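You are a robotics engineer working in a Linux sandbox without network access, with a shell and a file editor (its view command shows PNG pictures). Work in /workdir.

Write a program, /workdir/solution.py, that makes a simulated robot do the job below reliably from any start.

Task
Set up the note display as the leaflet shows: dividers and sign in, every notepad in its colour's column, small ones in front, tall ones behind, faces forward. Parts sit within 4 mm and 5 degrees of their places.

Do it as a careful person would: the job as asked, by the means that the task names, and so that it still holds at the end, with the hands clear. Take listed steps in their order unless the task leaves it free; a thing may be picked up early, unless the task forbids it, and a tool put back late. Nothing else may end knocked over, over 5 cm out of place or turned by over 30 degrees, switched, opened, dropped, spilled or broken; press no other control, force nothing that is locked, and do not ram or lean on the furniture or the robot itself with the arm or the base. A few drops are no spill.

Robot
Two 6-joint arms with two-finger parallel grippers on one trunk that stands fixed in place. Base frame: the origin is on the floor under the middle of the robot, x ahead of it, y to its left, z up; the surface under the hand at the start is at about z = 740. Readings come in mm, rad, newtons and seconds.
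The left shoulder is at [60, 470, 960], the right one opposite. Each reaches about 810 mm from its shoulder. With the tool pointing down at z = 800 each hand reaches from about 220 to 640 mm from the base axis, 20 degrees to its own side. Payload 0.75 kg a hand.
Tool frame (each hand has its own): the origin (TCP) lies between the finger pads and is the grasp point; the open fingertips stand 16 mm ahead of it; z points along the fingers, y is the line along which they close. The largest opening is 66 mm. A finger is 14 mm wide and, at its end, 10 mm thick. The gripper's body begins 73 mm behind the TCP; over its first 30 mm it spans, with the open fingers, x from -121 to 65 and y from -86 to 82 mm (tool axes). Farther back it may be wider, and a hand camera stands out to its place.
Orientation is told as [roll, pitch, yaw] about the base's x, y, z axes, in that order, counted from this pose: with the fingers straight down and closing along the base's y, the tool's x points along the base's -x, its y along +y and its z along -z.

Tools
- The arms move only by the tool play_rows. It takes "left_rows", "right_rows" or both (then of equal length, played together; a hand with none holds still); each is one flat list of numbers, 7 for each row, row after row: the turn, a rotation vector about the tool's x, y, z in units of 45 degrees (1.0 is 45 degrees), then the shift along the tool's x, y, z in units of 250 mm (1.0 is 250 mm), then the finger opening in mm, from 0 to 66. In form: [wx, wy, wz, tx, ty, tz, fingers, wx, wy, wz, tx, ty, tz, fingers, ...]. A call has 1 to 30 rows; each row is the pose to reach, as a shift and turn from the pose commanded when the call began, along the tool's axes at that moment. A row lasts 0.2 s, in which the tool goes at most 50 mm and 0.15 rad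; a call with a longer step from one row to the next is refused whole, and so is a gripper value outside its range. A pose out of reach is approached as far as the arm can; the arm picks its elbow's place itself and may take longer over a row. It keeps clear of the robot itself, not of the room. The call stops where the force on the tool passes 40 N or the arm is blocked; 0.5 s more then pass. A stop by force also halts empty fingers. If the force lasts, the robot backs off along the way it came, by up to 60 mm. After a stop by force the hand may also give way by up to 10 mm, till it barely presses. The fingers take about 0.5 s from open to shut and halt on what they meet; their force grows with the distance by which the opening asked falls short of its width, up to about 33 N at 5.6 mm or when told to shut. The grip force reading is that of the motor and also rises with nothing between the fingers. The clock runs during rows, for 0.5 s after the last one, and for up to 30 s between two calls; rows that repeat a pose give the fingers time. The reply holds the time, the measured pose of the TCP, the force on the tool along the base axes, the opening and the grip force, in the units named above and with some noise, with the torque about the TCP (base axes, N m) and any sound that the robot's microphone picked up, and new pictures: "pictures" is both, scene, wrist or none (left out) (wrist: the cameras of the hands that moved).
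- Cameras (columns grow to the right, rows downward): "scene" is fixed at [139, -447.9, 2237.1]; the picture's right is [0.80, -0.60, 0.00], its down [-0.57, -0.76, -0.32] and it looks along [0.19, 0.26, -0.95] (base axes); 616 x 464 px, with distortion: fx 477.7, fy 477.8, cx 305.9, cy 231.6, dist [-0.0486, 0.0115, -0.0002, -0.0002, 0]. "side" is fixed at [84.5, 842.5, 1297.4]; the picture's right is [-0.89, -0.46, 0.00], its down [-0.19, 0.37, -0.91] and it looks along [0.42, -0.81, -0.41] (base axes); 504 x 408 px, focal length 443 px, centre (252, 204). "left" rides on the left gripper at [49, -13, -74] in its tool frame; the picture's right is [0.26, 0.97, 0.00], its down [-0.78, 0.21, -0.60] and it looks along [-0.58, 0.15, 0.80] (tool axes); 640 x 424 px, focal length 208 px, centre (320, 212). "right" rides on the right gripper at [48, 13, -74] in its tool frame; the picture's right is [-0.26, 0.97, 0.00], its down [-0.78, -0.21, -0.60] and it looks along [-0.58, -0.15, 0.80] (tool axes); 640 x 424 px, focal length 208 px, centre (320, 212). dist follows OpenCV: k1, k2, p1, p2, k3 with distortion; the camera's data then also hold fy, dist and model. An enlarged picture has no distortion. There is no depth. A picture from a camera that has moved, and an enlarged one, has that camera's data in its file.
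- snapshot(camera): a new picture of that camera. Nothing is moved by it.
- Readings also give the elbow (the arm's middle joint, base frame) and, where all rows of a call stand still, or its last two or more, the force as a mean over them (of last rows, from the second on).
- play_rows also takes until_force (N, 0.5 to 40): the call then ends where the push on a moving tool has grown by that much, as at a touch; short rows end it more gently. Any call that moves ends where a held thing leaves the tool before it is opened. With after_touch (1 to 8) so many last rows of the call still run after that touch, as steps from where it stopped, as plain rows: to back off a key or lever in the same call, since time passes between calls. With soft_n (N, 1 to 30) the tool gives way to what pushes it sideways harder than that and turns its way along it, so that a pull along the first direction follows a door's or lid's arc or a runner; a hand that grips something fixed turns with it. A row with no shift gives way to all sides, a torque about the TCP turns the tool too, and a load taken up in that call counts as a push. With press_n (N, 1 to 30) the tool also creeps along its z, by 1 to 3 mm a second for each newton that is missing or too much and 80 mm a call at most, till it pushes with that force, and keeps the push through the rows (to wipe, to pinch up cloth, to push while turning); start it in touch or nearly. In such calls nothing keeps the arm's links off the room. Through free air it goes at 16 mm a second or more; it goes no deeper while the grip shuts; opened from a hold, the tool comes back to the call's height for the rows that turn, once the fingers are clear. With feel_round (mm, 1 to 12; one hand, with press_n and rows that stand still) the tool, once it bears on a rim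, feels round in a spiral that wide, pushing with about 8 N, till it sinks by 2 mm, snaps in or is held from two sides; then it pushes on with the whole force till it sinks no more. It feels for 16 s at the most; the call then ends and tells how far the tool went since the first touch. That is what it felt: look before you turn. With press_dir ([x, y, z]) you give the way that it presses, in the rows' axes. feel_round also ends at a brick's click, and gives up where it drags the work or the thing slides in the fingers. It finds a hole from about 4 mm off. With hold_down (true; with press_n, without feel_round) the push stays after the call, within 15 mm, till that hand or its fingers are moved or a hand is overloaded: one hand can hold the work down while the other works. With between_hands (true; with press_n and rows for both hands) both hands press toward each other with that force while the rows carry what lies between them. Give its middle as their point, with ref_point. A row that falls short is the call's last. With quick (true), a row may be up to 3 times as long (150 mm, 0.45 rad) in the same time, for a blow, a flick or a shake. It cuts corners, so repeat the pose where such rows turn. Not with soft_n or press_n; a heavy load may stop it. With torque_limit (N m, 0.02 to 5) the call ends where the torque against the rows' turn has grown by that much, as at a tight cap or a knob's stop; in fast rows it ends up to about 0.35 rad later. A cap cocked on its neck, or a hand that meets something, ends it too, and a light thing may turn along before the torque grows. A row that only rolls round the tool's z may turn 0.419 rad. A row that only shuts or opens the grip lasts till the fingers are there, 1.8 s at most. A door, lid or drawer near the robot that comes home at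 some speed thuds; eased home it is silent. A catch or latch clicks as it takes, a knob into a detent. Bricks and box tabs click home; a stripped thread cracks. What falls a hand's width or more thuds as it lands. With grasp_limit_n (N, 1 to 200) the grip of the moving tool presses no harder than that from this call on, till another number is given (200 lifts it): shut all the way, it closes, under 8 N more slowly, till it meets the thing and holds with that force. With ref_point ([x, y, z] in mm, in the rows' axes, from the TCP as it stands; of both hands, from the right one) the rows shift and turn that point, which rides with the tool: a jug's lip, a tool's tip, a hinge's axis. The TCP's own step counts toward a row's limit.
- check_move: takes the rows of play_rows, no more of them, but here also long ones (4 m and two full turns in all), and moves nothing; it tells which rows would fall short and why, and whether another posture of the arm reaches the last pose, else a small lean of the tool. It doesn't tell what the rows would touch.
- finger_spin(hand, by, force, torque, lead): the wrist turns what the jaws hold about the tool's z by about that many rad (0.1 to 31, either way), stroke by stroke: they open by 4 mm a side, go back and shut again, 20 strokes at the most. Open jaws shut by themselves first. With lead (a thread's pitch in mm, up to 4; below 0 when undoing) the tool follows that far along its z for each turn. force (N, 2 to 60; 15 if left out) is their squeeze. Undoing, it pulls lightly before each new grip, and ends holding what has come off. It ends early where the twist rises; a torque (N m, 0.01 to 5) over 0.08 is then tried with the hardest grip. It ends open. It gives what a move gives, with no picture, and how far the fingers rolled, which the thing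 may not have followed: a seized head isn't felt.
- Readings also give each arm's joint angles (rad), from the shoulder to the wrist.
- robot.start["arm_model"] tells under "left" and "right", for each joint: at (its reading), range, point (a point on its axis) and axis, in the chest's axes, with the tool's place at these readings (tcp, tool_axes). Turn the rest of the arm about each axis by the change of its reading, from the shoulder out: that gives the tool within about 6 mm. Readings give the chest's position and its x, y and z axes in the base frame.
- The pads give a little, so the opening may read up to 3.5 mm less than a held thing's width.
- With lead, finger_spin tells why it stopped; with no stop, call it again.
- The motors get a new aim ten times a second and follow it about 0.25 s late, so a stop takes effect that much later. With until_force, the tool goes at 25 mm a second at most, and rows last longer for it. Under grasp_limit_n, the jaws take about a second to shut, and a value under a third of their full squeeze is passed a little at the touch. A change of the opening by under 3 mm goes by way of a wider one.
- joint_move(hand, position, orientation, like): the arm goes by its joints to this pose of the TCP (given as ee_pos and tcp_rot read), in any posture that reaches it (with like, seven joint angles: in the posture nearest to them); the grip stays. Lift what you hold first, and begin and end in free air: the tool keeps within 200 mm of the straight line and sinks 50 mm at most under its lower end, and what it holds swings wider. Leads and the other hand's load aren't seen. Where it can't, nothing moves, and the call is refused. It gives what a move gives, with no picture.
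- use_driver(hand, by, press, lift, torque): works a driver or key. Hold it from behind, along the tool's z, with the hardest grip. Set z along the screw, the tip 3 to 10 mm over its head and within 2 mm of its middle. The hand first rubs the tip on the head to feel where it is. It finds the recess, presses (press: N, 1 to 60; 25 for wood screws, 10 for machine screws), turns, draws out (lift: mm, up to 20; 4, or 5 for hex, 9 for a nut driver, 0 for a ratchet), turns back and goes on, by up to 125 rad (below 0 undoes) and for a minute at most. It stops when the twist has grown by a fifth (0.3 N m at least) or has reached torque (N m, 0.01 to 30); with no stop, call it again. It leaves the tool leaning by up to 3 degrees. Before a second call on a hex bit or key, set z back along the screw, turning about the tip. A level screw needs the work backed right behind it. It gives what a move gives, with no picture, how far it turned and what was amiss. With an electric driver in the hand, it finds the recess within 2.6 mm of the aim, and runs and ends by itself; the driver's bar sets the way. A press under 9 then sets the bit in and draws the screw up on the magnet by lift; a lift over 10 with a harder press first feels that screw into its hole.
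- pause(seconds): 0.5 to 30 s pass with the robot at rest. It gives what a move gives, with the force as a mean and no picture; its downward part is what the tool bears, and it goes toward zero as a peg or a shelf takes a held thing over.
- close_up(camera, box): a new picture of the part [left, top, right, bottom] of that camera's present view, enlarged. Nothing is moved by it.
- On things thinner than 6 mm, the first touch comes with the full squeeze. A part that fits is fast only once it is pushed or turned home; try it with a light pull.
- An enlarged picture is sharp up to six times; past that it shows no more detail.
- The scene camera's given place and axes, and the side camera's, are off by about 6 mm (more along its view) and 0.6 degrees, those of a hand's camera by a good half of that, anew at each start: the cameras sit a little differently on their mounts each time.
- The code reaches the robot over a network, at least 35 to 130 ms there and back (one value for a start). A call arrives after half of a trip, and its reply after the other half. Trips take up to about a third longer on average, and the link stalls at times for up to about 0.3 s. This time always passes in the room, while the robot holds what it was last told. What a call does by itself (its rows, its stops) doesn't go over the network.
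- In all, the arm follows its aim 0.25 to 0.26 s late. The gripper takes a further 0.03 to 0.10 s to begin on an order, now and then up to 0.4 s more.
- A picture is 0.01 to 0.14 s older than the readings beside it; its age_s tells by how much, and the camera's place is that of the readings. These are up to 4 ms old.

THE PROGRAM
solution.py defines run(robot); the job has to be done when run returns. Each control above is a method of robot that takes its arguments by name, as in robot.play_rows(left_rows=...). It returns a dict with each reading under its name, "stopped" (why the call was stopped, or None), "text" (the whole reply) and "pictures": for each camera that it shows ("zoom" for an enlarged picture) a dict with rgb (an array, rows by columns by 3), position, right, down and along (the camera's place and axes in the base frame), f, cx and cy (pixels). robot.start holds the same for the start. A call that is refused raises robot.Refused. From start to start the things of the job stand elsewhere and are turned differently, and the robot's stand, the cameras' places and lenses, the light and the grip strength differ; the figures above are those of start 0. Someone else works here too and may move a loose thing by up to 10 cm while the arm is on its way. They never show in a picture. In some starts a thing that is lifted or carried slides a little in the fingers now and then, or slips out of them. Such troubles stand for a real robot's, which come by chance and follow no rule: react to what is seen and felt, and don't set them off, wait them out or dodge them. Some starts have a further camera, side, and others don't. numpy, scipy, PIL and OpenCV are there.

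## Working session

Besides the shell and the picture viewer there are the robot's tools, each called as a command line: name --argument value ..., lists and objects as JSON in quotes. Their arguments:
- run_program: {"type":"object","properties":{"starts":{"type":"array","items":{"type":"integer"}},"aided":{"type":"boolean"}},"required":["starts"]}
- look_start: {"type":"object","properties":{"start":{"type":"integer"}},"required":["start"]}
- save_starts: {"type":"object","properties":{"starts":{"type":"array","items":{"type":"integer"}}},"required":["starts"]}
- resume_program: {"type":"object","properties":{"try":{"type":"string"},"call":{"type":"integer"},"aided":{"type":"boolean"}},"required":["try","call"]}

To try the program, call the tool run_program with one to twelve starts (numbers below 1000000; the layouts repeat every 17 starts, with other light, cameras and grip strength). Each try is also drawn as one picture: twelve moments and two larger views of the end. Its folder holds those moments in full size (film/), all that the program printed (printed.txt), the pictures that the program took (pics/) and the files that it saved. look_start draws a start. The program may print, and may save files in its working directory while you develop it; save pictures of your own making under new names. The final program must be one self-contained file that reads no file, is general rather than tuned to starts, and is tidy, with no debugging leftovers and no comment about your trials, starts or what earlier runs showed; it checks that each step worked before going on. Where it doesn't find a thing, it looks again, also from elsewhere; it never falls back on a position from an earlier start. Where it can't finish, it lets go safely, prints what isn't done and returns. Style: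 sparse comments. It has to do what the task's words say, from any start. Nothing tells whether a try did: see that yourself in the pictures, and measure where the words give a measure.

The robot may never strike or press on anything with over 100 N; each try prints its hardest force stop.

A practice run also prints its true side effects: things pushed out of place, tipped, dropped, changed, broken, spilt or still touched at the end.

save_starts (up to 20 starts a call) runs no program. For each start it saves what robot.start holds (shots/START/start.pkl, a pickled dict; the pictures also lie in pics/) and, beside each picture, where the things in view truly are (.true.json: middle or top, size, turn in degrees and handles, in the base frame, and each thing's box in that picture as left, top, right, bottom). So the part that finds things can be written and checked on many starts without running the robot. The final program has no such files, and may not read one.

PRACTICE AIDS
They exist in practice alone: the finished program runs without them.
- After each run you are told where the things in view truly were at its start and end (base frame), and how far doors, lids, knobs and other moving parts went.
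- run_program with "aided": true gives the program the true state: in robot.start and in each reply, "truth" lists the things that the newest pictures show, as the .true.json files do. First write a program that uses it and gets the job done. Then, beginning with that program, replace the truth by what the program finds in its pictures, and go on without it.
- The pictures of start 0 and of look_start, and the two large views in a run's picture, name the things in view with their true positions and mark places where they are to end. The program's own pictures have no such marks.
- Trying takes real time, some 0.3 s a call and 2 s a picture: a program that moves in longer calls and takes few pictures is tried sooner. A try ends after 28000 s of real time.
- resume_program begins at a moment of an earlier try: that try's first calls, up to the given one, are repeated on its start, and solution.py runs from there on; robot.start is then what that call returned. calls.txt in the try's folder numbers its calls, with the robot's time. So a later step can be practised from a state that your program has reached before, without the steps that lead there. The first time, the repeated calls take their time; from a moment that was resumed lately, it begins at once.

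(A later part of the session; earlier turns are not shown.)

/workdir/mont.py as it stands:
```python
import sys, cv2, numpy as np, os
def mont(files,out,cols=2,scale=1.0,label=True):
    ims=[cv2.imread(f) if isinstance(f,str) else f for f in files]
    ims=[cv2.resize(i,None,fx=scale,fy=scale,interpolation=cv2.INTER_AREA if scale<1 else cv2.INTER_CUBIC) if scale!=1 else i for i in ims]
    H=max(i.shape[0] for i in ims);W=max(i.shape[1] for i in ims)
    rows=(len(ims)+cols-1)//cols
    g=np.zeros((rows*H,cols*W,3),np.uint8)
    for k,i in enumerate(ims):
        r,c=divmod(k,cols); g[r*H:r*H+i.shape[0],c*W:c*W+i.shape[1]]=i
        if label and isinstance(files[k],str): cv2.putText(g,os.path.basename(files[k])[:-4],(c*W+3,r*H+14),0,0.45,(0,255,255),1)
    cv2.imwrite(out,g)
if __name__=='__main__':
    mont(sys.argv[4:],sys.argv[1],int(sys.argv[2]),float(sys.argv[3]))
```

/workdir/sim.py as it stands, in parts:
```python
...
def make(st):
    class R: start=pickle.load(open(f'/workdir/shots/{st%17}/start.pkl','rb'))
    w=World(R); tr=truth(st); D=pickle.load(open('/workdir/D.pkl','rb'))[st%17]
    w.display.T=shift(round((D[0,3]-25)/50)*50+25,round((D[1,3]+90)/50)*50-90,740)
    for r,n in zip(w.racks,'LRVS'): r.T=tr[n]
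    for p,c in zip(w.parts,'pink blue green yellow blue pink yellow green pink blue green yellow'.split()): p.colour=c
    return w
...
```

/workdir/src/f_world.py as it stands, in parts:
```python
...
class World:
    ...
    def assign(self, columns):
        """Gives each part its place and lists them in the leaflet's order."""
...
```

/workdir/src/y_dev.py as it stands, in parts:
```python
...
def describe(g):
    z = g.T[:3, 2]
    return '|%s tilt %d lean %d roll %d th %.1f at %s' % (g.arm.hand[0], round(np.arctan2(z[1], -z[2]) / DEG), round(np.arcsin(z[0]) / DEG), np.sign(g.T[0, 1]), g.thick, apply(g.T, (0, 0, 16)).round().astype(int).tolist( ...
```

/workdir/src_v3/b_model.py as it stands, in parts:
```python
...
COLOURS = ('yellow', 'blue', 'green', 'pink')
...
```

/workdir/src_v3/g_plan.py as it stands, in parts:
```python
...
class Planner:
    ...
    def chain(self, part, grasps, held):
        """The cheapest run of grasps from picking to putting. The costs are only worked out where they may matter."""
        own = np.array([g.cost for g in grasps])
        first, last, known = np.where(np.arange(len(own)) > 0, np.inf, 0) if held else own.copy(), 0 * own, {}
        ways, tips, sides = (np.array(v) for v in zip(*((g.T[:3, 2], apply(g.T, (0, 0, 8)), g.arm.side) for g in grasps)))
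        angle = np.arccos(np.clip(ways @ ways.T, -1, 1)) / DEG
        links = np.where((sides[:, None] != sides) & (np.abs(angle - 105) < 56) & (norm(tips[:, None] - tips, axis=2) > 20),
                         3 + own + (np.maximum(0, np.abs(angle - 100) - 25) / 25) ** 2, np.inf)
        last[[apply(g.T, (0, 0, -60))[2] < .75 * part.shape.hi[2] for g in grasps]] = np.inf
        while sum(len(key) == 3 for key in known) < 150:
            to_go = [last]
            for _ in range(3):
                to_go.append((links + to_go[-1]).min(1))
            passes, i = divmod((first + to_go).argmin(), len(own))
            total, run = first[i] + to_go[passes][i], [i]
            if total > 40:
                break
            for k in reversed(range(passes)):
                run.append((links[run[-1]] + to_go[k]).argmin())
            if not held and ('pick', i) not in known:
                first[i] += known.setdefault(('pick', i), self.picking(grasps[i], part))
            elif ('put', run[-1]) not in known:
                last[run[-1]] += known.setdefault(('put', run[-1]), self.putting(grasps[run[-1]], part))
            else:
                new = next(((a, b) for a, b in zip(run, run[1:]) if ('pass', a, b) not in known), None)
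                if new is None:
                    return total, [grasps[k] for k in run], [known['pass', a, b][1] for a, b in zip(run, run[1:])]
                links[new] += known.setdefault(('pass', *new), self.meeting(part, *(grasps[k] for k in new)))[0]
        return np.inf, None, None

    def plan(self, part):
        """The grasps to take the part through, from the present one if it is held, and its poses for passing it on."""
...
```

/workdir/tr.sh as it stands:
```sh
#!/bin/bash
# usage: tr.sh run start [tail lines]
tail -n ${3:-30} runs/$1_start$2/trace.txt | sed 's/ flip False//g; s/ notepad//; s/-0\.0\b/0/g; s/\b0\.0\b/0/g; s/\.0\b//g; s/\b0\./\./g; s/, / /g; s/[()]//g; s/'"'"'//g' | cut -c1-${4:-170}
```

```bash
cd /workdir; for s in 1 5 7 4 6 8; do echo "== $s"; grep -E '^(TROUBLE|SEEK|FOUND|MISSED|STOPPED|BLOCKED|rack|  locate)' runs/020_start$s/trace.txt | sed 's/ notepad//; s/-0\.0\b/0/g; s/\.0\b//g; s/, / /g; s/[()]//g' | cut -c1-190 | awk '{k=substr($0,1,40)} k!=p{print} {p=k}'; done
```

```text
== 1
BLOCKED 83.4 [-0.1 0.1 0.1 -0.7 0.4 79.8]
TROUBLE no grasp found for the pink tall [0 65.9 0.1 8.6] [518.7 119.5 746] call 457
rack 0.79 [0 0 0 0 0 0]
SEEK pink tall [518.7 119.5 746] [2696 [536 142 761] 2000 [519 120 813] 1140 [532 117 763] 852 [620 -395 740] 718 [395 -508 761] 661 [619 -392 740]]
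  locate pink tall [1.22 1.23 0.93 0.64 0.65 0.66] [0 -0.1 -0.1 518.2 118.8 745.8] [127 128 129 130 131]
FOUND pink tall 1.23 rack [0 -0.1 -0.1 518.2 118.8 745.8] T[-1.7 -0.3 0]
TROUBLE no grasp found for the pink tall [0.1 65.9 0.1 66] [518.2 118.8 745.8] call 478
rack 0.79 [0 0 0 0 0 0]
SEEK pink tall [518.2 118.8 745.8] [2742 [536 141 761] 2000 [519 119 813] 1092 [532 118 762] 940 [620 -396 740] 718 [395 -508 761] 694 [619 -392 740]]
  locate pink tall [1.24 1 1.24 0.79 0.66] [0 -0.1 0 518.5 118.8 745.9] [136 137 138 139 140]
FOUND pink tall 1.24 rack [0 -0.1 0 518.5 118.8 745.9] T[-1.4 -0.3 0.1]
TROUBLE no grasp found for the pink tall [0.1 65.9 0 66] [518.5 118.8 745.9] call 499
rack 0.79 [0 0 0 0 0 0]
SEEK pink tall [518.5 118.8 745.9] [2709 [536 142 761] 2000 [519 119 813] 1115 [532 117 762] 955 [620 -396 740] 732 [513 -392 763] 718 [395 -508 761]]
  locate pink tall [1.18 0.93 1.18 1.17 1.07 0.56] [0 -0.1 0.1 519 119.2 745.3] [145 146 147 148 149]
FOUND pink tall 1.18 rack [0 -0.1 0.1 519 119.2 745.3] T[-0.8 0 -0.5]
TROUBLE no grasp found for the pink tall [0 65.9 0 66] [519 119.2 745.3] call 520
rack 0.78 [0 0 0 0 0 0]
SEEK pink tall [519 119.2 745.3] [2698 [536 142 761] 2000 [519 119 813] 1079 [532 118 762] 925 [620 -397 740] 718 [395 -508 761] 694 [619 -392 740]]
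  locate pink tall [1.13 0.99 0.8 0.8 0.71 0.66] [-0.1 0 0 518.1 118.8 745.8] [154 155 156 157 158]
FOUND pink tall 1.13 rack [-0.1 0 0 518.1 118.8 745.8] T[-1.7 -0.2 0]
TROUBLE no grasp found for the pink tall [0.1 65.9 0.1 66] [518.1 118.8 745.8] call 541
rack 0.79 [0 0 0 0 0 0]
SEEK pink tall [518.1 118.8 745.8] [2743 [536 142 761] 2000 [518 119 813] 1165 [532 116 762] 881 [620 -397 740] 718 [395 -508 761] 705 [619 -392 740]]
  locate pink tall [1.13 1.11 1.12 0.84 0.62 1] [0 0.2 0.1 518 119.3 744.7] [163 164 165 166 167]
FOUND pink tall 1.13 rack [0 0.2 0.1 518 119.3 744.7] T[-1.6 0.1 -1.1]
TROUBLE no grasp found for the pink tall [0.2 65.9 0 66] [518 119.3 744.7] call 562
rack 0.79 [0 0 0 0 0 0]
SEEK pink tall [518 119.3 744.7] [2743 [536 142 761] 2000 [518 119 813] 1092 [532 118 762] 940 [620 -396 740] 718 [395 -508 761] 716 [619 -391 740]]
  locate pink tall [1.26 1.26 0.94 0.94 1.26 0.57] [-0.1 0.1 -0.1 518.1 118.6 745.8] [172 173 174 175 176]
FOUND pink tall 1.26 rack [-0.1 0.1 -0.1 518.1 118.6 745.8] T[-1.5 -0.4 0]
TROUBLE no grasp found for the pink tall [0 65.9 0.1 66] [518.1 118.6 745.8] call 583
rack 0.79 [0 0 0 0 0 0]
SEEK pink tall [518.1 118.6 745.8] [2698 [536 142 761] 2000 [519 119 813] 1128 [532 117 762] 911 [620 -395 740] 718 [395 -508 761] 704 [513 -392 763]]
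  locate pink tall [1.18 0.96 0.8 0.89 1.18 0.65] [0.2 0.2 0 517.7 119.3 745.6] [181 182 183 184 185]
FOUND pink tall 1.18 rack [0.2 0.2 0 517.7 119.3 745.6] T[-1.8 0 -0.2]
TROUBLE no grasp found for the pink tall [0.2 65.9 0.1 66] [517.7 119.3 745.6] call 604
SEEK divider [480 -45.7 750.1] [2000 [480 -45 809] 1406 [467 -44 787] 400 [480 -46 740] 300 [421 -482 804]]
  locate divider [1.03 1.02 0.74 0.82 0.67 0.9] [0.1 -0.1 -89.8 480.2 -45.3 750] [190 191 192 193 194]
  locate divider [0.92 0.86 0.88 0.81 0.65 0.52] [-0.1 -0.2 -89.8 479.9 -46 750.2] [199 200 201 202 203]
  locate divider [-0.68 -0.19 -0.38 -0.2 -0.38 -0.35] [-134.8 -110.2 31.5 440.8 -591.6 910.2] [206 207 208]
FOUND divider 1.03 goal [0.1 -0.1 -89.8 480.2 -45.3 750] T[-0.8 -0.4 0]
SEEK divider [480.7 -221.1 750.3] [2000 [481 -221 809] 1374 [491 -222 786] 400 [481 -221 740] 300 [417 -543 804]]
  locate divider [1.06 0.84 1.05 0.89 0.63 0.96] [0.1 0 -89.5 480.8 -220.9 749.4] [213 214 215 216 217]
  locate divider [1.09 0.96 0.99 0.94 1.01 0.98] [0 -0.1 -89.6 480.8 -221 749.9] [222 223 224 225 226]
  locate divider [-0.5 0.16 -0.37 -0.53 -0.44 -0.48] [131.5 118.8 -28.5 446.4 -648.5 884.9] [229 230 231]
FOUND divider 1.09 goal [0 -0.1 -89.6 480.8 -221 749.9] T[0.9 -0.1 -0.1]
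BLOCKED 70 [-0.6 -2.1 0.2 -1.7 -1.3 69.1]
TROUBLE no grasp found for the blue square [0 8 0.1 66] [490.7 -384.6 745.6] call 756
SEEK blue square [490.7 -384.6 745.6] [2223 [494 -393 763] 2000 [484 -384 797] 1144 [492 -373 764] 574 [619 -391 740] 400 [491 -385 740] 300 [471 -89 821]]
  locate blue square [1.54 1.11 0.9 0.83] [-0.1 -0.3 4.3 484.5 -384.1 746.4] [254 255 256 257 258]
FOUND blue square 1.54 rack [-0.1 -0.3 4.3 484.5 -384.1 746.4] T[0.4 -0.1 0.7]
BLOCKED 70 [1.1 -1.8 0.6 -4 2.5 70.5]
BLOCKED 70 [0.2 -0.9 0.1 -1.8 0.4 65.6]
BLOCKED 19.3 [-0.5 -4.9 0 1.3 -2.6 17.8]
BLOCKED 19.3 [-0.4 -4.6 -0.2 1.3 -2.7 18.4]
TROUBLE the blue small does not go in [31.8 0 0 65.9] [431.9 -91.7 759.6] call 1082
BLOCKED 19.3 [-0.5 -4.6 0.2 0.9 -1.5 15.6]
BLOCKED 17.3 [-0.1 0.6 0.1 1.3 -1.1 15.2]
== 5
BLOCKED 83.4 [0.1 -0.8 0.1 -1.2 0.5 79.4]
TROUBLE no grasp found for the blue tall [0.1 65.5 0 8.5] [438.6 127.3 746] call 304
rack 0.66 [0 0 0 0 0 0]
SEEK blue tall [438.6 127.3 746] [2000 [439 127 813] 1199 [435 130 764] 831 [435 115 763] 400 [439 127 740] 300 [453 -101 857]]
  locate blue tall [1.2 1.2] [-0.2 -0.3 0.2 439.2 126.7 746.7] [85 86 87 88 89]
FOUND blue tall 1.2 rack [-0.2 -0.3 0.2 439.2 126.7 746.7] T[2.7 -0.7 0.9]
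TROUBLE no grasp found for the blue tall [0.1 65.5 0.1 66.1] [439.2 126.7 746.7] call 326
rack 0.66 [0 0 0 0 0 0]
SEEK blue tall [439.2 126.7 746.7] [2000 [439 127 813] 986 [435 129 763] 818 [435 115 763] 400 [439 127 740] 300 [453 -101 857]]
  locate blue tall [1.18 0.82] [-0.4 -0.3 0.2 439.6 125.9 745.1] [94 95 96 97 98]
FOUND blue tall 1.18 rack [-0.4 -0.3 0.2 439.6 125.9 745.1] T[3.1 -1.3 -0.7]
BLOCKED 19 [-0.4 -0.8 -0.3 1 0.5 16.6]
BLOCKED 19 [0 0.8 -0.3 0.7 1.2 15.9]
TROUBLE no grasp found for the pink tall [0 66.1 0.1 8.9] [479.4 127.9 746] call 477
rack 0.64 [0 0 0 0 0 0]
SEEK pink tall [479.4 127.9 746] [2000 [480 128 813] 1529 [532 -405 740] 1498 [533 -406 740] 1216 [465 112 763] 980 [478 128 763] 400 [479 128 740]]
  locate pink tall [1.05 0.73] [-0.1 0 0.3 479.5 127.2 745.5] [137 138 139 140 141]
  locate pink tall [-0.46 -0.38 -0.53 -0.25 -0.28] [-62.7 108.4 125.6 538.8 -441.5 773.4] [146 147 148 149 150 151]
  locate pink tall [1.16 1.16 0.96 0.79 1.02 0.39] [-0.1 -0.4 0.3 479.6 127.6 746.2] [156 157 158 159 160]
FOUND pink tall 1.16 rack [-0.1 -0.4 0.3 479.6 127.6 746.2] T[3.1 0.1 0.4]
TROUBLE no grasp found for the pink tall [0 66.1 0.1 66.1] [479.6 127.6 746.2] call 524
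rack 0.64 [0 0 0 0 0 0]
SEEK pink tall [479.6 127.6 746.2] [2000 [479 128 813] 1482 [533 -405 740] 1359 [532 -406 740] 1216 [465 112 763] 964 [477 129 763] 400 [480 128 740]]
  locate pink tall [1.13 0.77 0.82] [0 0 0.4 479.3 127.2 745.9] [165 166 167 168 169]
FOUND pink tall 1.13 rack [0 0 0.4 479.3 127.2 745.9] T[3.2 -0.5 0.1]
TROUBLE no grasp found for the pink tall [0.1 66.1 0.1 66.1] [479.3 127.2 745.9] call 545
rack 0.67 [0 0 0 0 0 0]
SEEK pink tall [479.3 127.2 745.9] [2000 [480 128 813] 1467 [533 -405 740] 1359 [532 -407 740] 1216 [465 112 763] 964 [477 129 763] 400 [479 127 740]]
  locate pink tall [1.04 0.78] [0 -0.3 0.1 480 126.9 745.5] [174 175 176 177 178]
  locate pink tall [-0.48 -0.38 -0.58 -0.34 -0.28] [21.2 155.5 -60.7 527.7 -311.5 846.3] [183 184 185 186 187 188]
  locate pink tall [1.12 0.96 1.12 0.86 0.66 1.12] [-0.1 -0.3 0.3 479.4 127.5 746] [193 194 195 196 197]
FOUND pink tall 1.12 rack [-0.1 -0.3 0.3 479.4 127.5 746] T[3 -0.1 0.2]
TROUBLE no grasp found for the pink tall [0.1 66.1 0.1 66.1] [479.4 127.5 746] call 592
rack 0.65 [0 0 0 0 0 0]
SEEK pink tall [479.4 127.5 746] [2000 [479 128 813] 1514 [533 -405 740] 1345 [532 -406 740] 1216 [465 112 763] 964 [477 129 763] 400 [479 127 740]]
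  locate pink tall [1.09 0.76] [-0.1 -0.1 0.4 480.1 127 745.7] [202 203 204 205 206]
  locate pink tall [-0.5 -0.47 -0.59 -0.48 -0.17] [-18.1 128.7 -35 456.4 -365.6 828.8] [211 212 213 214 215 216]
  locate pink tall [1.13 0.96 0.96 1.01 1.13 0.56] [-0.1 -0.5 0.5 479.6 127.8 746.5] [221 222 223 224 225]
FOUND pink tall 1.13 rack [-0.1 -0.5 0.5 479.6 127.8 746.5] T[3 0.3 0.7]
TROUBLE no grasp found for the pink tall [0 66.1 0.1 66.1] [479.6 127.8 746.5] call 639
rack 0.65 [0 0 0 0 0 0]
SEEK pink tall [479.6 127.8 746.5] [2000 [479 128 813] 1467 [532 -405 740] 1430 [532 -407 740] 1216 [465 112 763] 980 [478 128 763] 400 [480 128 740]]
  locate pink tall [1.07 0.75] [0.1 0.1 0.2 479.7 127.1 745.4] [230 231 232 233 234]
  locate pink tall [-0.5 -0.55 -0.54 -0.41 -0.54] [-54.2 -6 -19.2 531.7 -398.1 763.2] [239 240 241 242 243 244]
  locate pink tall [1.16 1 0.96 0.96 0.96 1.08] [-0.1 -0.3 0.3 479.5 127.7 746] [249 250 251 252 253]
FOUND pink tall 1.16 rack [-0.1 -0.3 0.3 479.5 127.7 746] T[3.1 0.1 0.2]
TROUBLE no grasp found for the pink tall [0 66.1 0 66.1] [479.5 127.7 746] call 686
rack 0.65 [0 0 0 0 0 0]
SEEK pink tall [479.5 127.7 746] [2000 [479 128 813] 1514 [533 -405 740] 1416 [532 -407 740] 1243 [465 112 763] 964 [477 129 763] 400 [479 128 740]]
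  locate pink tall [1.1 0.8] [0 -0.3 0.3 479.9 127.3 746.2] [258 259 260 261 262]
  locate pink tall [-0.47 -0.62 -0.24 -0.47 -0.54] [-13.2 135.1 -27.1 456.5 -363 835.8] [267 268 269 270 271 272]
  locate pink tall [1.14 0.96 0.89 1.14 1.14 1.03] [-0.1 -0.3 0.3 479.6 127.5 745.9] [277 278 279 280 281]
FOUND pink tall 1.14 rack [-0.1 -0.3 0.3 479.6 127.5 745.9] T[3.1 0 0.1]
TROUBLE no grasp found for the pink tall [0 66.1 0.1 66.1] [479.6 127.5 745.9] call 733
rack 0.65 [0 0 0 0 0 0]
SEEK pink tall [479.6 127.5 745.9] [2000 [479 128 813] 1486 [532 -406 740] 1467 [532 -405 740] 1216 [465 112 763] 964 [477 129 763] 400 [480 127 740]]
  locate pink tall [1.12 0.79 0.79] [0 0 0.4 479.3 127.1 745.9] [286 287 288 289 290]
FOUND pink tall 1.12 rack [0 0 0.4 479.3 127.1 745.9] T[3.2 -0.6 0.1]
TROUBLE no grasp found for the pink tall [0.1 66.1 0 66.1] [479.3 127.1 745.9] call 754
SEEK divider [421.8 -57.2 750] [2000 [422 -56 809] 1635 [458 137 763] 1277 [397 -58 771] 457 [412 -55 780] 400 [422 -57 740] 309 [477 -55 830]]
  locate divider [0.93 0.93 0.72 0.77 0.91 0.65] [0 0 -90.3 422 -56.8 749.8] [295 296 297 298 299 300]
  locate divider [0.07 0.23 0.09 0.14 0.16] [-92.2 -33.9 30.2 550.5 82.6 845.9] [305 306 307 308 309]
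  locate divider [1.21 1.2 1.04 0.77 1.03 0.91] [-0.2 -0.1 -90.6 421.8 -57.4 749.9] [314 315 316 317 318 319]
FOUND divider 1.21 goal [-0.2 -0.1 -90.6 421.8 -57.4 749.9] T[0.6 -0.9 -0.1]
SEEK divider [418.8 -231.2 753.3] [2234 [528 -403 741] 2000 [421 -232 809] 1550 [471 -397 764] 1527 [393 -236 772] 750 [432 -393 763] 400 [419 -231 740]]
  locate divider [-0.4 -0.37 -0.38 -0.13 -0.36] [12.8 -37.3 36.8 531.6 -368.9 746.4] [324 325 326 327 328 329]
  locate divider [1.18 1.18 1.18 0.91 0.83 0.68] [-0.1 -0.2 -90.5 420 -232.9 750.6] [334 335 336 337 338]
FOUND divider 1.18 goal [-0.1 -0.2 -90.5 420 -232.9 750.6] T[-0.3 -0.4 0.6]
BLOCKED 70 [0.3 -2.4 0 -2.1 1.3 65]
TROUBLE the sign has slid in the fingers [23.3 3.1 0 65.8] [324.5 -52.6 920.4] call 1304
BLOCKED 17.3 [0.2 1.2 0.6 0.3 -0.8 16.9]
== 7
BLOCKED 60 [0.6 -2.7 0.3 -1.3 1.5 56.3]
BLOCKED 17.3 [-0.9 -0.9 1.1 5.6 -1 19.4]
== 4
BLOCKED 58.8 [-0.2 -0.3 -0.1 -2 0.4 55.4]
BLOCKED 21.5 [-0.2 0.6 -0.6 -0.1 -0.1 19.2]
BLOCKED 83.4 [0.1 -0.1 0.3 -0.8 -0.1 77.7]
BLOCKED 21.5 [-0.2 0.1 -0.2 0.2 0 18.1]
BLOCKED 21.5 [-0.5 0.3 0 0.1 -0.3 18.3]
TROUBLE the yellow tall does not go in [0.1 66.1 31.7 0] [500.6 42 803.6] call 333
BLOCKED 19 [-0.6 -1.7 -0.6 0.8 -0.4 18.4]
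TROUBLE no grasp found for the pink tall [0.1 65.5 0.1 8.7] [508.2 167.6 746] call 513
rack 0.72 [0 0 0 0 0 0]
SEEK pink tall [508.2 167.6 746] [2293 [542 -345 747] 2141 [503 180 763] 2037 [501 180 763] 2000 [509 168 813] 1775 [570 -527 740] 1331 [552 -348 740]]
  locate pink tall [-0.57 -0.64 -0.52 -0.61 -0.52] [17.7 91.7 133.1 525.4 -326.4 769.4] [140 141 142 143 144 145]
  locate pink tall [1.16 0.87 0.78] [-0.1 -0.3 -1.7 508.4 167.4 746.1] [150 151 152 153 154 155]
FOUND pink tall 1.16 rack [-0.1 -0.3 -1.7 508.4 167.4 746.1] T[1.3 -0.6 0.3]
TROUBLE no grasp found for the pink tall [0 65.5 0.1 65.9] [508.4 167.4 746.1] call 547
rack 0.72 [0 0 0 0 0 0]
SEEK pink tall [508.4 167.4 746.1] [2278 [542 -345 747] 2141 [503 180 763] 2011 [501 180 763] 2000 [508 168 813] 1835 [569 -527 740] 1344 [552 -348 740]]
  locate pink tall [-0.55 -0.57 -0.66 -0.58 -0.45] [-143.9 40.9 -9.3 565.1 -313.1 866.1] [160 161 162 163 164 165]
  locate pink tall [1.1 0.82] [0 0 -1.7 507.8 167.5 746.6] [170 171 172 173 174 175]
  locate pink tall [0.09 -0.32 -0.5 -0.45 -0.03] [-19.3 -18.1 -88.8 588.9 -618.8 757.6] [178 179 180]
  locate pink tall [-0.13 -0.12 -0.13 -0.16 -0.2] [13.5 7.9 135 408.7 -359.9 767] [185 186 187 188 189 190]
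  locate pink tall [1.08 0.88 0.52 0.53 0.42 0.52] [0.1 0 -1.5 507.9 167.7 746] [195 196 197 198 199 200]
FOUND pink tall 1.1 rack [0 0 -1.7 507.8 167.5 746.6] T[1.1 -0.6 0.8]
TROUBLE no grasp found for the pink tall [0.1 65.5 0.1 65.9] [507.8 167.5 746.6] call 614
rack 0.72 [0 0 0 0 0 0]
SEEK pink tall [507.8 167.5 746.6] [2279 [542 -345 747] 2062 [501 180 763] 2055 [504 179 763] 2000 [508 167 813] 1790 [569 -527 740] 1305 [552 -347 740]]
  locate pink tall [-0.55 -0.59 -0.58 -0.22 -0.5] [-64.2 115.1 111.9 554.7 -384.8 788.1] [205 206 207 208 209 210]
  locate pink tall [1.09 0.83 0.88 0.95 1.12 0.51] [179.9 -2.7 0 508.1 167.6 849.6] [215 216 217 218 219 220]
FOUND pink tall 1.12 astray [179.9 -2.7 0 508.1 167.6 849.6] T?
MISSED pink tall 0 23.9 [-0.5 0.2 -0.2 0.7 1.4 0.8]
TROUBLE the fingers did not shut on the pink tall as they should [32.9 9.5 23.9 0] [371.4 1.2 962.9] call 696
MISSED pink tall 0.2 25.8 [0.2 -0.4 0.4 -0.4 -0.1 0.6]
TROUBLE the fingers did not shut on the pink tall as they should [32.4 9.5 25.8 0.2] [373.5 6 976.2] call 748
MISSED pink tall 0 26 [-0.2 0.4 0 1.1 0.5 0.4]
TROUBLE the fingers did not shut on the pink tall as they should [32.9 9.5 26 0] [369.8 3.3 978.5] call 793
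MISSED pink tall 0 25.2 [-0.6 0.1 -0.1 1.7 1.5 -0.3]
TROUBLE the fingers did not shut on the pink tall as they should [33 9.5 25.2 0] [375.2 5.8 992.2] call 842
MISSED pink tall 0 26 [0.1 -0.3 0.1 -0.7 0.8 1.5]
TROUBLE the fingers did not shut on the pink tall as they should [32.7 9.5 26 0] [372.6 5.5 975.5] call 888
TROUBLE the yellow small is not seen in the hand [31.7 0.2 0 65.9] [417.6 42.4 769.5] call 1221
BLOCKED 17.3 [0.4 1 -0.7 1.7 -0.4 15.1]
BLOCKED 17.3 [0.1 -0.4 0.1 0.3 1.9 16.9]
BLOCKED 17.3 [0.6 1.2 -0.4 1.3 1 15.2]
BLOCKED 17.3 [0.2 -1.7 0.1 2.5 0.9 18.1]
BLOCKED 17.3 [0.2 1.2 -0.8 1.7 0.4 11.6]
== 6
BLOCKED 19 [0.5 -0.7 1.1 0.8 2.3 19.8]
BLOCKED 19 [0.4 0 -0.7 1 2.4 17.9]
BLOCKED 19 [0 -4.4 -0.3 2.4 1.3 14]
BLOCKED 17.3 [0.1 0.7 0.5 -0.2 0.5 17.3]
BLOCKED 17.3 [-0.3 -0.1 0.2 -0.5 0.7 17.3]
BLOCKED 17.3 [-0.6 0.2 -1.1 0.1 3.2 17.1]
BLOCKED 17.3 [1.5 0.5 0.4 1.2 -1 16.5]
BLOCKED 17.3 [-0.1 0 0.4 0.4 1.8 16.9]
BLOCKED 17.3 [0.4 0.2 0.6 1.3 -0.7 17.1]
TROUBLE the sign does not go in [0 65.8 33 3.4] [603.1 -84.3 917.3] call 1242
BLOCKED 17.3 [-0.1 -0.2 0 2.7 -1.4 15.7]
BLOCKED 17.3 [-0.2 0.2 0.3 0.3 2.6 17]
BLOCKED 17.3 [0.7 0.1 1 -5.1 0.2 19.5]
BLOCKED 17.3 [-0.3 0 0 0.5 1 17.1]
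BLOCKED 17.3 [0.5 0.6 0.4 1.3 -1.2 15.8]
BLOCKED 17.3 [1 0.7 0.4 1.3 -0.8 15.5]
TROUBLE the sign does not go in [0.1 65.8 32.9 3.4] [601.4 -86.4 912.5] call 1350
BLOCKED 17.3 [0.3 -0.7 -0.5 1.1 -0.5 15.4]
BLOCKED 17.3 [-1.1 0.3 -0.5 1.6 -0.7 15.2]
BLOCKED 17.3 [0.7 1.2 0 1.9 0.4 14.1]
== 8
BLOCKED 83.4 [-0.1 -0.1 -0.2 -2.9 0.5 80.4]
BLOCKED 21.5 [0.1 0.1 -0.3 -0.1 0.2 17.8]
TROUBLE the divider has slid in the fingers [0.1 66 32.8 4] [514.9 -87.1 849.7] call 145
BLOCKED 83.4 [0.1 0.1 -0.2 -1.2 0.3 80]
BLOCKED 38.9 [0.2 -0.3 0 0.3 0.4 38.1]
BLOCKED 58.8 [0.1 0 -0.2 -1.7 0.7 56.8]
TROUBLE no grasp found for the pink tall [0.1 65.9 0.1 8.8] [547.7 184.3 746] call 522
rack 0.6 [0 0 0 0 0 0]
SEEK pink tall [547.7 184.3 746] [2147 [533 187 763] 2000 [548 184 813] 1921 [533 193 763] 1797 [644 -351 740] 1418 [642 -351 740] 738 [616 -490 740]]
  locate pink tall [1.1 1.1 0.9 0.9 0.56 0.7] [-0.1 -0.4 -0.5 547.7 183.9 746.2] [144 145 146 147 148]
FOUND pink tall 1.1 rack [-0.1 -0.4 -0.5 547.7 183.9 746.2] T[0 -0.8 0.4]
TROUBLE no grasp found for the pink tall [0.1 65.9 0 65.8] [547.7 183.9 746.2] call 543
rack 0.62 [0 0 0 0 0 0]
SEEK pink tall [547.7 183.9 746.2] [2175 [533 187 763] 2000 [548 184 813] 1921 [533 193 763] 1797 [644 -351 740] 1402 [642 -350 740] 775 [617 -494 739]]
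  locate pink tall [1.2 1 1 1] [0 -0.3 -0.5 547.7 184.2 746.2] [153 154 155 156 157]
FOUND pink tall 1.2 rack [0 -0.3 -0.5 547.7 184.2 746.2] T[0.1 -0.6 0.4]
TROUBLE no grasp found for the pink tall [0 65.9 0 65.8] [547.7 184.2 746.2] call 564
rack 0.61 [0 0 0 0 0 0]
SEEK pink tall [547.7 184.2 746.2] [2147 [533 187 763] 2000 [548 185 813] 1921 [533 193 763] 1814 [644 -352 740] 1403 [642 -351 740] 756 [616 -491 740]]
  locate pink tall [1.09 1.09 0.88 0.8 0.8 0.54] [-0.1 -0.4 -0.5 547.9 184 746.3] [162 163 164 165 166]
  locate pink tall [-0.48 -0.55 -0.21 -0.49 -0.38] [82.1 -79.1 -125.5 666.4 -353.2 762.4] [171 172 173 174 175 176]
  locate pink tall [-0.43 -0.4 -0.44 -0.5 -0.45] [148.5 -68 25.7 601.2 -432.6 861.7] [179 180 181 182]
  locate pink tall [-0.58 0.16 0.22 0.12 0.08 0.13] [-17.7 0.5 0 602.3 -199.8 769.3] [187 188 189 190 191 192]
FOUND pink tall 1.09 rack [-0.1 -0.4 -0.5 547.9 184 746.3] T[0.2 -0.8 0.5]
TROUBLE no grasp found for the pink tall [0.2 65.9 0.1 65.8] [547.9 184 746.3] call 619
rack 0.61 [0 0 0 0 0 0]
SEEK pink tall [547.9 184 746.3] [2119 [533 187 763] 2000 [548 185 813] 1921 [533 193 763] 1797 [644 -351 740] 1478 [643 -351 740] 703 [616 -493 740]]
  locate pink tall [1.17 0.95 0.96 1.17 0.86] [-0.1 -0.4 -0.6 548.1 184.4 746] [197 198 199 200 201]
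FOUND pink tall 1.17 rack [-0.1 -0.4 -0.6 548.1 184.4 746] T[0.4 -0.4 0.2]
TROUBLE no grasp found for the pink tall [0.1 65.9 0 65.8] [548.1 184.4 746] call 640
rack 0.61 [0 0 0 0 0 0]
SEEK pink tall [548.1 184.4 746] [2119 [533 187 763] 2000 [548 184 813] 1864 [533 192 764] 1797 [644 -352 740] 1373 [642 -351 740] 630 [616 -491 740]]
  locate pink tall [1.15 0.95 0.95 0.95 0.75] [0 -0.3 -0.5 547.7 184.2 746.3] [206 207 208 209 210]
FOUND pink tall 1.15 rack [0 -0.3 -0.5 547.7 184.2 746.3] T[0 -0.5 0.5]
TROUBLE no grasp found for the pink tall [0.2 65.9 0.1 65.8] [547.7 184.2 746.3] call 661
rack 0.61 [0 0 0 0 0 0]
SEEK pink tall [547.7 184.2 746.3] [2175 [533 187 763] 2000 [548 185 813] 1901 [533 193 763] 1865 [644 -351 740] 1538 [643 -350 740] 720 [616 -489 739]]
  locate pink tall [1.09 0.91 0.92 0.92 0.92 0.92] [0 -0.3 -0.6 547.8 184.2 746.3] [215 216 217 218 219]
  locate pink tall [-0.29 -0.49 -0.29 -0.33 -0.23] [80.2 -109 -117.1 658.5 -363.2 784.6] [224 225 226 227 228 229]
  locate pink tall [-0.42 -0.39 -0.46 -0.41 -0.41] [-141.8 58.8 -40.9 580.7 -448.4 864.2] [232 233 234 235]
  locate pink tall [-0.57 0.15 0.19 0 0.06 0.14] [-0.6 -38.7 -175.3 602.9 -195.8 794.1] [240 241 242 243 244 245]
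FOUND pink tall 1.09 rack [0 -0.3 -0.6 547.8 184.2 746.3] T[0.2 -0.6 0.5]
TROUBLE no grasp found for the pink tall [0 65.9 0 65.8] [547.8 184.2 746.3] call 716
rack 0.61 [0 0 0 0 0 0]
SEEK pink tall [547.8 184.2 746.3] [2175 [533 187 763] 2000 [548 185 813] 1814 [644 -352 740] 1670 [532 195 763] 1403 [642 -351 740] 774 [616 -491 740]]
  locate pink tall [1.14 0.91 0.93 0.93] [0 -0.3 -0.5 548 184.2 746.2] [250 251 252 253 254]
FOUND pink tall 1.14 rack [0 -0.3 -0.5 548 184.2 746.2] T[0.3 -0.5 0.4]
TROUBLE no grasp found for the pink tall [0 65.9 0 65.8] [548 184.2 746.2] call 737
BLOCKED 70 [0.8 -3.7 0.2 -2.6 1.3 70.3]
BLOCKED 19.3 [-0.2 -5 0.2 1.3 -2.4 15.8]
BLOCKED 17.3 [0.3 0.2 0.9 -1.2 0.8 18]
```

```bash
cd /workdir; for s in 1 5 7 4 6 8; do grep -E '^PLAN.* tall' runs/020_start$s/trace.txt | sed 's/ notepad//; s/-0\.0\b/0/g; s/\.0\b//g; s/, / /g; s/[()]//g' | grep '|.*|' | cut -c1-200 | sed "s/^/$s /" | head -3; done; python3 sim.py 1 2>&1 | tail -3; cat trace.txt 2>/dev/null | head -0; python3 sim.py 1 5 8 | grep -E 'tall|TROUBLE|start' | cut -c1-190
```

```text
1 PLAN blue tall 4.56 |l tilt -60 lean 0 roll 1 th 0.5 at [5 10 115] |r tilt 40 lean 0 roll -1 th 0.5 at [5 -20 110] [0 1.5] [376.7 -56.8 862.2]
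7 PLAN pink tall 4.09 |l tilt -60 lean 0 roll 1 th 9.2 at [0 19 62] |r tilt 30 lean 0 roll -1 th 0.5 at [5 10 110] [0 1.5] [321 -77.4 888.2]
4 PLAN pink tall 15.8 |l tilt 140 lean 0 roll -1 th 9.2 at [0 16 18] |r tilt 10 lean 0 roll -1 th 0.5 at [5 0 108] [0 1.5] [371.5 3 969.7]
4 PLAN pink tall 3.07 |l tilt 144 lean 0 roll -1 th 9.8 at [0 13 17] |r tilt 20 lean 0 roll -1 th 0.5 at [5 10 109] [0 1.5] [371.5 4 980]
4 PLAN pink tall 3.07 |l tilt 144 lean 0 roll -1 th 9.8 at [0 14 17] |r tilt 20 lean 0 roll -1 th 0.5 at [5 10 109] [0 1.5] [371.6 4.1 980.3]
6 PLAN yellow tall 4.75 |r tilt 40 lean 0 roll -1 th 0.5 at [5 -10 110] |l tilt -60 lean 0 roll 1 th 0.5 at [5 20 115] [0 1.5] [420 -66.8 862.2]
6 PLAN blue tall 6.32 |l tilt -40 lean 0 roll 1 th 0.5 at [5 10 110] |r tilt 60 lean 0 roll -1 th 0.5 at [5 -20 115] [0 7] [420 26.8 862.2]
6 PLAN pink tall 4.29 |l tilt -60 lean 0 roll 1 th 9.3 at [0 8 85] |r tilt 40 lean 0 roll -1 th 0.5 at [5 -10 110] [0 1.5] [422.5 -60.8 877.4]
8 PLAN yellow tall 4.66 |r tilt 40 lean 0 roll -1 th 0.5 at [5 -10 110] |l tilt -60 lean 0 roll 1 th 0.5 at [5 20 115] [0 1.5] [418.3 -66.8 862.2]
8 PLAN blue tall 6.03 |l tilt -60 lean 0 roll 1 th 0.5 at [5 10 115] |r tilt 50 lean 0 roll -1 th 0.5 at [5 -20 113] [0 1.5] [418.3 -55.8 862]
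  post left 1.59 [424.8, -271.8, 812.5] [244.2, -145.4, 946.9]
PLAN sign 3.89 |l tilt -30 lean 0 roll 1 th 4.0 at [0, 25, 60] |r tilt 60 lean 0 roll -1 th 4.0 at [0, -25, 60] [0.0, 1.5] [375.0, -17.1, 914.1]
  post left 1.22 [552.3, -140.0, 913.6] [446.0, -65.6, 1005.8]
start 1 [ 475. -140.]
PLAN yellow tall notepad 0.69 |r tilt 50 lean 0 roll -1 th 0.5 at [5, -10, 113] [0.0, 1.5]
TROUBLE no grasp found for the blue tall notepad
PLAN green tall notepad 0.07 |r tilt 20 lean 0 roll -1 th 0.5 at [5, 10, 109] [0.0, 1.5]
TROUBLE no grasp found for the pink tall notepad
start 5 [ 425. -140.]
PLAN yellow tall notepad 0.44 |r tilt 40 lean 0 roll -1 th 0.5 at [5, -10, 110] [0.0, 1.5]
PLAN blue tall notepad 4.07 |l tilt -50 lean 0 roll 1 th 0.5 at [5, 20, 113] [-1.1, 2.5]
PLAN green tall notepad 0.0 |r tilt 0 lean 0 roll -1 th 0.5 at [5, 0, 108] [0.0, 1.5]
TROUBLE no grasp found for the pink tall notepad
start 8 [525. -90.]
PLAN yellow tall notepad 4.73 |r tilt 40 lean 0 roll -1 th 0.5 at [5, -10, 110] |l tilt -60 lean 0 roll 1 th 0.5 at [5, 20, 115] [0.0, 1.5] [419.9, -66.8, 862.2]
PLAN blue tall notepad 6.08 |l tilt -60 lean 0 roll 1 th 0.5 at [5, 10, 115] |r tilt 50 lean 0 roll -1 th 0.5 at [5, -20, 113] [0.0, 1.5] [419.9, -55.8, 862.0]
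PLAN green tall notepad 0.42 |r tilt 50 lean 0 roll -1 th 0.5 at [5, 10, 113] [0.0, 1.5]
TROUBLE no grasp found for the pink tall notepad
```

```bash
cd /workdir; cat > /tmp/p1.py <<'E'
import sys; sys.argv=['x']
exec(open('/workdir/sim.py').read().split("if __name__")[0])
def trace(*a): pass
w=make(1); P=Planner(w)
om=Planner.meeting; log=[]
def meeting(s,part,a,b):
    t=time.time(); r=om(s,part,a,b); log.append((r[0],time.time()-t,describe(a),describe(b))); return r
Planner.meeting=meeting
for part in w.assign(COLOURS)[:7]:
    log.clear(); t=time.time()
    try: P.plan(part)
    except Trouble as e:
        print(e,len(log),sum(np.isfinite(l[0]) for l in log),round(sum(l[1] for l in log),1),round(time.time()-t,1))
        for l in log[:150:15]: print(l)
    part.parent,part.T=part.goal,np.eye(4)
E
python3 /tmp/p1.py
```

```text
no grasp found for the blue tall notepad 300 33 1.9 7.0
(inf, 0.0013530254364013672, '|l tilt -40 lean 0 roll 1 th 0.5 at [5, 10, 110]', '|r tilt 40 lean 0 roll -1 th 0.5 at [5, 0, 110]')
(inf, 0.0014750957489013672, '|l tilt -30 lean 0 roll 1 th 0.5 at [5, 20, 110]', '|r tilt 50 lean 0 roll -1 th 0.5 at [5, 10, 113]')
(inf, 0.0018165111541748047, '|l tilt -60 lean 0 roll 1 th 0.5 at [5, 10, 115]', '|r tilt 30 lean 0 roll -1 th 0.5 at [5, 0, 110]')
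(inf, 0.0014777183532714844, '|l tilt -40 lean 0 roll 1 th 0.5 at [5, 20, 110]', '|r tilt 40 lean 0 roll -1 th 0.5 at [5, -10, 110]')
(inf, 0.0011606216430664062, '|l tilt -40 lean 0 roll 1 th 0.5 at [5, 20, 110]', '|r tilt 50 lean 0 roll -1 th 0.5 at [5, 0, 113]')
(inf, 0.0014905929565429688, '|l tilt -20 lean 0 roll 1 th 9.3 at [0, 16, 85]', '|r tilt 50 lean 0 roll -1 th 0.5 at [5, 10, 113]')
(inf, 0.0014209747314453125, '|l tilt -10 lean 0 roll 1 th 0.5 at [5, 20, 108]', '|r tilt 50 lean 0 roll -1 th 0.5 at [5, -10, 113]')
(inf, 0.0018389225006103516, '|l tilt -20 lean 0 roll 1 th 9.3 at [0, 16, 85]', '|r tilt 40 lean 0 roll -1 th 0.5 at [5, 10, 110]')
(inf, 0.0014541149139404297, '|l tilt -30 lean 0 roll 1 th 0.5 at [5, 20, 110]', '|r tilt 30 lean 0 roll -1 th 0.5 at [5, -20, 110]')
(inf, 0.002366781234741211, '|l tilt -30 lean 0 roll 1 th 9.3 at [0, 22, 85]', '|r tilt 50 lean 0 roll -1 th 0.5 at [5, -10, 113]')
no grasp found for the pink tall notepad 300 4 0.9 4.7
(inf, 0.0013010501861572266, '|l tilt -30 lean 0 roll 1 th 9.3 at [0, 8, 85]', '|r tilt 40 lean 0 roll -1 th 0.5 at [5, 10, 110]')
(inf, 0.0020606517791748047, '|l tilt -30 lean 0 roll 1 th 9.3 at [0, 8, 85]', '|r tilt 50 lean 0 roll -1 th 0.5 at [5, 10, 113]')
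(inf, 0.0023212432861328125, '|l tilt -40 lean 0 roll 1 th 0.5 at [5, 0, 110]', '|r tilt 30 lean 0 roll -1 th 0.5 at [5, -20, 110]')
(inf, 0.0025451183319091797, '|l tilt -40 lean 0 roll 1 th 0.5 at [5, 20, 110]', '|r tilt 30 lean 0 roll -1 th 0.5 at [5, 0, 110]')
(inf, 0.002256631851196289, '|l tilt -40 lean 0 roll 1 th 0.5 at [5, 10, 110]', '|r tilt 50 lean 0 roll -1 th 0.5 at [5, 0, 113]')
(inf, 0.002249479293823242, '|l tilt -20 lean 0 roll 1 th 0.5 at [5, 10, 109]', '|r tilt 40 lean 0 roll -1 th 0.5 at [5, -10, 110]')
(inf, 0.002280712127685547, '|l tilt -50 lean 0 roll 1 th 0.5 at [5, 20, 113]', '|r tilt 30 lean 0 roll -1 th 0.5 at [5, 10, 110]')
(inf, 0.0015630722045898438, '|l tilt -50 lean 0 roll 1 th 9.3 at [0, 8, 85]', '|r tilt 10 lean 0 roll -1 th 0.5 at [5, 0, 108]')
(inf, 0.0021317005157470703, '|l tilt -50 lean 0 roll 1 th 0.5 at [5, 0, 113]', '|r tilt 10 lean 0 roll -1 th 0.5 at [5, -20, 108]')
(inf, 0.002412080764770508, '|l tilt -20 lean 0 roll 1 th 0.5 at [5, 20, 109]', '|r tilt 50 lean 0 roll -1 th 0.5 at [5, -10, 113]')
```

```bash
cd /workdir; python3 - <<'E'
def sub(f,a,b,n=1):
    s=open(f).read(); assert s.count(a)>=1,(f,a); open(f,'w').write(s.replace(a,b) if n==0 else s.replace(a,b,n))
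sub('src/g_plan.py',"        while sum(len(key) == 3 for key in known) < 150:\n","        for _ in range(3000):\n")
E
(time python3 sim.py 0 1 2 3 4 5 6 7 8 9 10 11 12 13 14 15 16 > /tmp/sim.txt 2>&1) 2>&1 | grep real &
for s in 1 5 7 4 6 8; do echo "== $s"; awk '/^CHECK/{c=1} c' runs/020_start$s/trace.txt | grep -E '^(CHECK|  review)' | sed 's/ notepad//; s/  review //; s/\[0.0, 0.0, 0.0, 0.0, 0.0, 0.0\]//; s/-0\.0\b/0/g; s/ 0\.0 / /; s/False//; s/, / /g; s/[()]//g; s/ 0\./ ./g' | tr '\n' ';' | tr -s ' ' | cut -c1-700; echo; done; wait; grep -c PLAN /tmp/sim.txt; grep -E 'TROUBLE|slow' /tmp/sim.txt | tr '\n' ' '; grep PLAN /tmp/sim.txt | sed 's/ notepad//' | awk '{for(i=2;i<6;i++) if($i+0>7){print; break}}' | cut -c1-180
```

```text
== 1
CHECK [411 412];CHECK [414 415];pink small .87 ;blue small .68 ;green square .54 .55 ;yellow square .69 ;blue tall .48 .5 ;yellow small .85 ;green small .63 ;pink square .57 .63 ;blue square .6 .62 ;green tall .52 .51 ;yellow tall .67 ;divider .78 ;divider .84 ;divider .64 ;sign .49 .55 ;

== 5
CHECK [481 482];CHECK [484 485];pink small .86 ;blue small .81 ;green square .77 ;yellow square .81 ;blue tall .65 ;yellow small .86 ;green small .8 ;pink square .82 ;blue square .8 ;green tall .68 ;yellow tall .8 ;divider .88 ;divider .88 ;divider .88 ;sign .5 .5 ;

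== 7
CHECK [267 268];CHECK [270 271];pink small .86 ;blue small .82 ;green square .76 ;yellow square .82 ;blue tall .66 ;pink tall .79 ;yellow small .84 ;green small .83 ;pink square .8 ;blue square .79 ;green tall .66 ;yellow tall .82 ;divider .86 ;divider .87 ;divider .85 ;sign .48 .5 ;

== 4
CHECK [595 596];CHECK [598 599];pink small .8 ;blue small .77 ;green square .63 ;yellow square .72 ;blue tall .59 .6 ;green small .77 ;pink square .74 ;blue square .68 ;green tall .6 .61 ;yellow tall .72 ;divider .84 ;divider .85 ;divider .86 ;sign .46 .52 ;

== 6
CHECK [374 375];CHECK [377 378];pink small .86 ;blue small .7 ;green square .76 ;yellow square .72 ;blue tall .6 .62 ;pink tall .8 ;yellow small .86 ;green small .78 ;pink square .83 ;blue square .74 ;green tall .66 ;yellow tall .77 ;divider .83 ;divider .87 ;divider .87 ;sign .49 .46 ;

== 8
CHECK [404 405];CHECK [407 408];pink small .86 ;blue small .84 ;green square .77 ;yellow square .83 ;blue tall .62 ;yellow small .87 ;green small .83 ;pink square .84 ;blue square .79 ;green tall .61 .62 ;yellow tall .77 ;divider .88 ;divider .88 ;divider .87 ;sign .52 .57 ;

real	7m16.841s
272
   slow 3.3    slow 3.9    slow 4.0    slow 4.2    slow 3.8    slow 3.8    slow 3.6    slow 3.8    slow 4.1    slow 3.7    slow 4.9    slow 3.5    slow 4.6    slow 4.1    slow 3.3    slow 5.4    slow 5.5    slow 5.1    slow 4.2    slow 3.6    slow 4.0    slow 4.2    slow 3.8    slow 3.5    slow 3.4    slow 3.1    slow 3.8    slow 3.7    slow 3.7    slow 3.6    slow 3.6    slow 3.2    slow 3.3    slow 3.4    slow 3.2 PLAN green square 7.55 |l tilt -40 lean -3 roll 1 th 0.5 at [1, 20, 85] |r tilt 20 lean -4 roll 1 th 0.5 at [1, -20, 84] [-3.5, 4.0] [372.5, -62.4, 886.7]
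PLAN green square 7.04 |l tilt -50 lean -3 roll 1 th 0.5 at [2, 10, 86] |r tilt 20 lean -4 roll 1 th 0.5 at [1, -20, 84] [-3.5, 4.0] [387.6, -58.4, 887.5]
PLAN green square 7.89 |l tilt -40 lean -3 roll 1 th 0.5 at [1, 20, 85] |r tilt 20 lean -4 roll 1 th 0.5 at [1, -20, 84] [-3.5, 4.0] [387.5, -62.4, 886.7]
```

```bash
cd /workdir; python3 mont.py v/m.png 3 .48 runs/020_start1/ov/{411,412,414,415}.jpg runs/020_start7/ov/{267,270}.jpg; grep -n -B12 -A3 'SEEK divider' runs/020_start1/trace.txt | grep review | head -8; grep -E 'review divider' runs/020_start1/trace.txt | awk '$3<.5' | head; ./tr.sh 020 4 100000 | grep -A28 -m1 'TROUBLE the yellow small' | head -32 | cut -c1-150; ./tr.sh 020 4 100000 | grep -B14 -m1 'TROUBLE the yellow small' | cut -c1-150
```

```text
561-  review yellow square notepad 0.78 0.0 [0.0, 0.0, 0.0, 0.0, 0.0, 0.0] False
562-  review yellow tall notepad 0.57 0.58 [0.0, 0.0, 0.0, 0.0, 0.0, 0.0] False
563-  review divider 0.15 0.19 [0.0, 0.0, 0.0, 0.0, 0.0, 0.0] True
564-  review sign 0.64 0.0 [0.0, 0.0, 0.0, 0.0, 0.0, 0.0] False
642-  review yellow small notepad 0.84 0.0 [0.0, 0.0, 0.0, 0.0, 0.0, 0.0] False
643-  review green small notepad 0.82 0.0 [0.0, 0.0, 0.0, 0.0, 0.0, 0.0] False
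644-  review pink square notepad 0.69 0.0 [0.0, 0.0, 0.0, 0.0, 0.0, 0.0] False
645-  review blue square notepad 0.64 0.0 [0.0, 0.0, 0.0, 0.0, 0.0, 0.0] False
  review divider 0.14 0.17 [0.0, 0.0, 0.0, 0.0, 0.0, 0.0] True
  review divider 0.22 0.25 [0.0, 0.0, 0.0, 0.0, 0.0, 0.0] True
  review divider 0.22 0.19 [0.0, 0.0, 0.0, 0.0, 0.0, 0.0] True
  review divider 0.17 0.18 [0.0, 0.0, 0.0, 0.0, 0.0, 0.0] True
  review divider 0.19 0.17 [0.0, 0.0, 0.0, 0.0, 0.0, 0.0] True
  review divider 0.24 0.22 [0.0, 0.0, 0.0, 0.0, 0.0, 0.0] True
  review divider 0.15 0.19 [0.0, 0.0, 0.0, 0.0, 0.0, 0.0] True
  review divider 0.35 0.33 [0.0, 0.0, 0.0, 0.0, 0.0, 0.0] True
  review divider 0.43 0.53 [0.0, 0.0, 0.0, 0.0, 0.0, 0.0] False
TROUBLE the yellow small is not seen in the hand [31.7 .2 0 65.9] [417.6 42.4 769.5] call 1221
  route right 3 0 3 2 [25 25]
  arrived right [-.1 .2 .1 .4 1 -.2] [.5 -.4 2 .5 1.3 -.9]
  route left 1.2 0 1.2 2 [15.6 25]
  arrived left [0 0 -.1 .3 -1 -.1] [.8 .3 1.4 .6 1 -.9]
  post right 1.23 [358.6 10.2 1019.5] [184.1 -5.1 1132.8]
  route right 2.4 0 2.4 4 [25 25]
  arrived right [0 0 .3 -2.4 -1.6 -1] [1.6 .3 1.2 -.9 1.6 1.4]
  look right .71 [.3 0 .1 .6 -1.2 .5] [] 392
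  look left .79 [.1 .3 -.2 1.2 -.3 1.3] [.78 [4.1 .2 -.3 -.7 3.8 -4.8] T[1 .3 -.1]] 393
  look right .73 [-.1 .2 -.1 -.9 -.9 -.4] [.75 [4.1 .2 -.3 -.7 3.8 -4.8] T[1 .3 -.1]] 394
PLAN yellow small .03 |l tilt -64 lean -2 roll 1 th .5 at [2 20 65] [0 1.5]
  route right 3 0 3 4 [25 25]
  arrived right [-.3 .3 -.1 -.5 .7 1.4] [.5 -.4 2 .5 1.3 -.9]
  route left 2 0 2 3 [25 16.7]
  arrived left [-.2 0 0 -1 1.2 -1.7] [.5 .5 1.7 1.5 1 -2]
  post right 1.21 [419.4 40.2 810] [244.9 25 923.3]
  route right 3 0 3 2 [25 25]
  arrived right [0 -.1 0 1 0 .3] [1.5 .6 1.5 -1 1.2 1.8]
  wider right [.62 .63 .63]
  look right .63 [.3 .1 0 -.3 -2 .3] [] 395
  wider right [.56 .56 .56]
  look left .68 [-.2 0 -.1 .1 .3 .5] [.77 [0 .1 0 -.1 .4 -.3] T[1.4 .1 .6]] 396
  look right .57 [-.3 0 .1 -1 .3 -.6] [.69 [0 .1 0 -.1 .4 -.3] T[1.4 .1 .6]] 397
INHAND 31.4 [-.1 0 .1 -.4 -.1 .2]
  settled 0 [-.1 -.3 0 1.7 -.8 -.9]
  wider right [.51 .51 .51]
  look left .7 [.1 -.1 .3 -1.7 .1 -.5] [.79 [-.1 0 0 0 -.3 .3] T[.7 .3 .6]] 398
  look right .52 [-.2 0 0 .2 1.4 -.3] [.65 [-.1 0 0 0 -.3 .3] T[.7 .3 .6]] 399
  settled 2 [.1 .1 .2 -.5 .8 -1.3]
  DOWN 53 [.1 -.2 -.1 -1.6 -.3 54.9]
  settled 1 [-.1 .4 -.4 .6 -.2 -.7]
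  wider left [.66 .66 .5]
  wider right [.55 .55 .55]
  look left .66 [.1 .2 -.2 2.7 -.8 0] [.78 [.1 .3 0 -.3 .1 -.1] T[.7 -.2 1.2]] 386
  look right .56 [0 .1 -.1 .7 .5 .5] [.11 [.1 .3 0 -.3 .1 -.1] T[.7 -.2 1.2]] 387
  wider right [.55 .54 .55]
  look left .66 [0 .1 -.2 1.2 .1 .7] [.76 [-2 -.4 -1.7 -.6 -3.3 1.3] T[0 -2.1 1.1]] 388
  look right .57 [0 0 0 .4 .1 .3] [.14 [-2 -.4 -1.7 -.6 -3.3 1.3] T[0 -2.1 1.1]] 389
  wider left [.6 .6 .6]
  wider right [.6 .6 .6]
  look left .58 [0 0 -.1 .7 0 .2] [.47 [-4.2 1.3 1.4 -.1 -8.9 10.9] T?] 390
  look right .6 [0 0 -.1 .5 0 -.1] [.28 [-4.2 1.3 1.4 -.1 -8.9 10.9] T?] 391
TROUBLE the yellow small is not seen in the hand [31.7 .2 0 65.9] [417.6 42.4 769.5] call 1221
```

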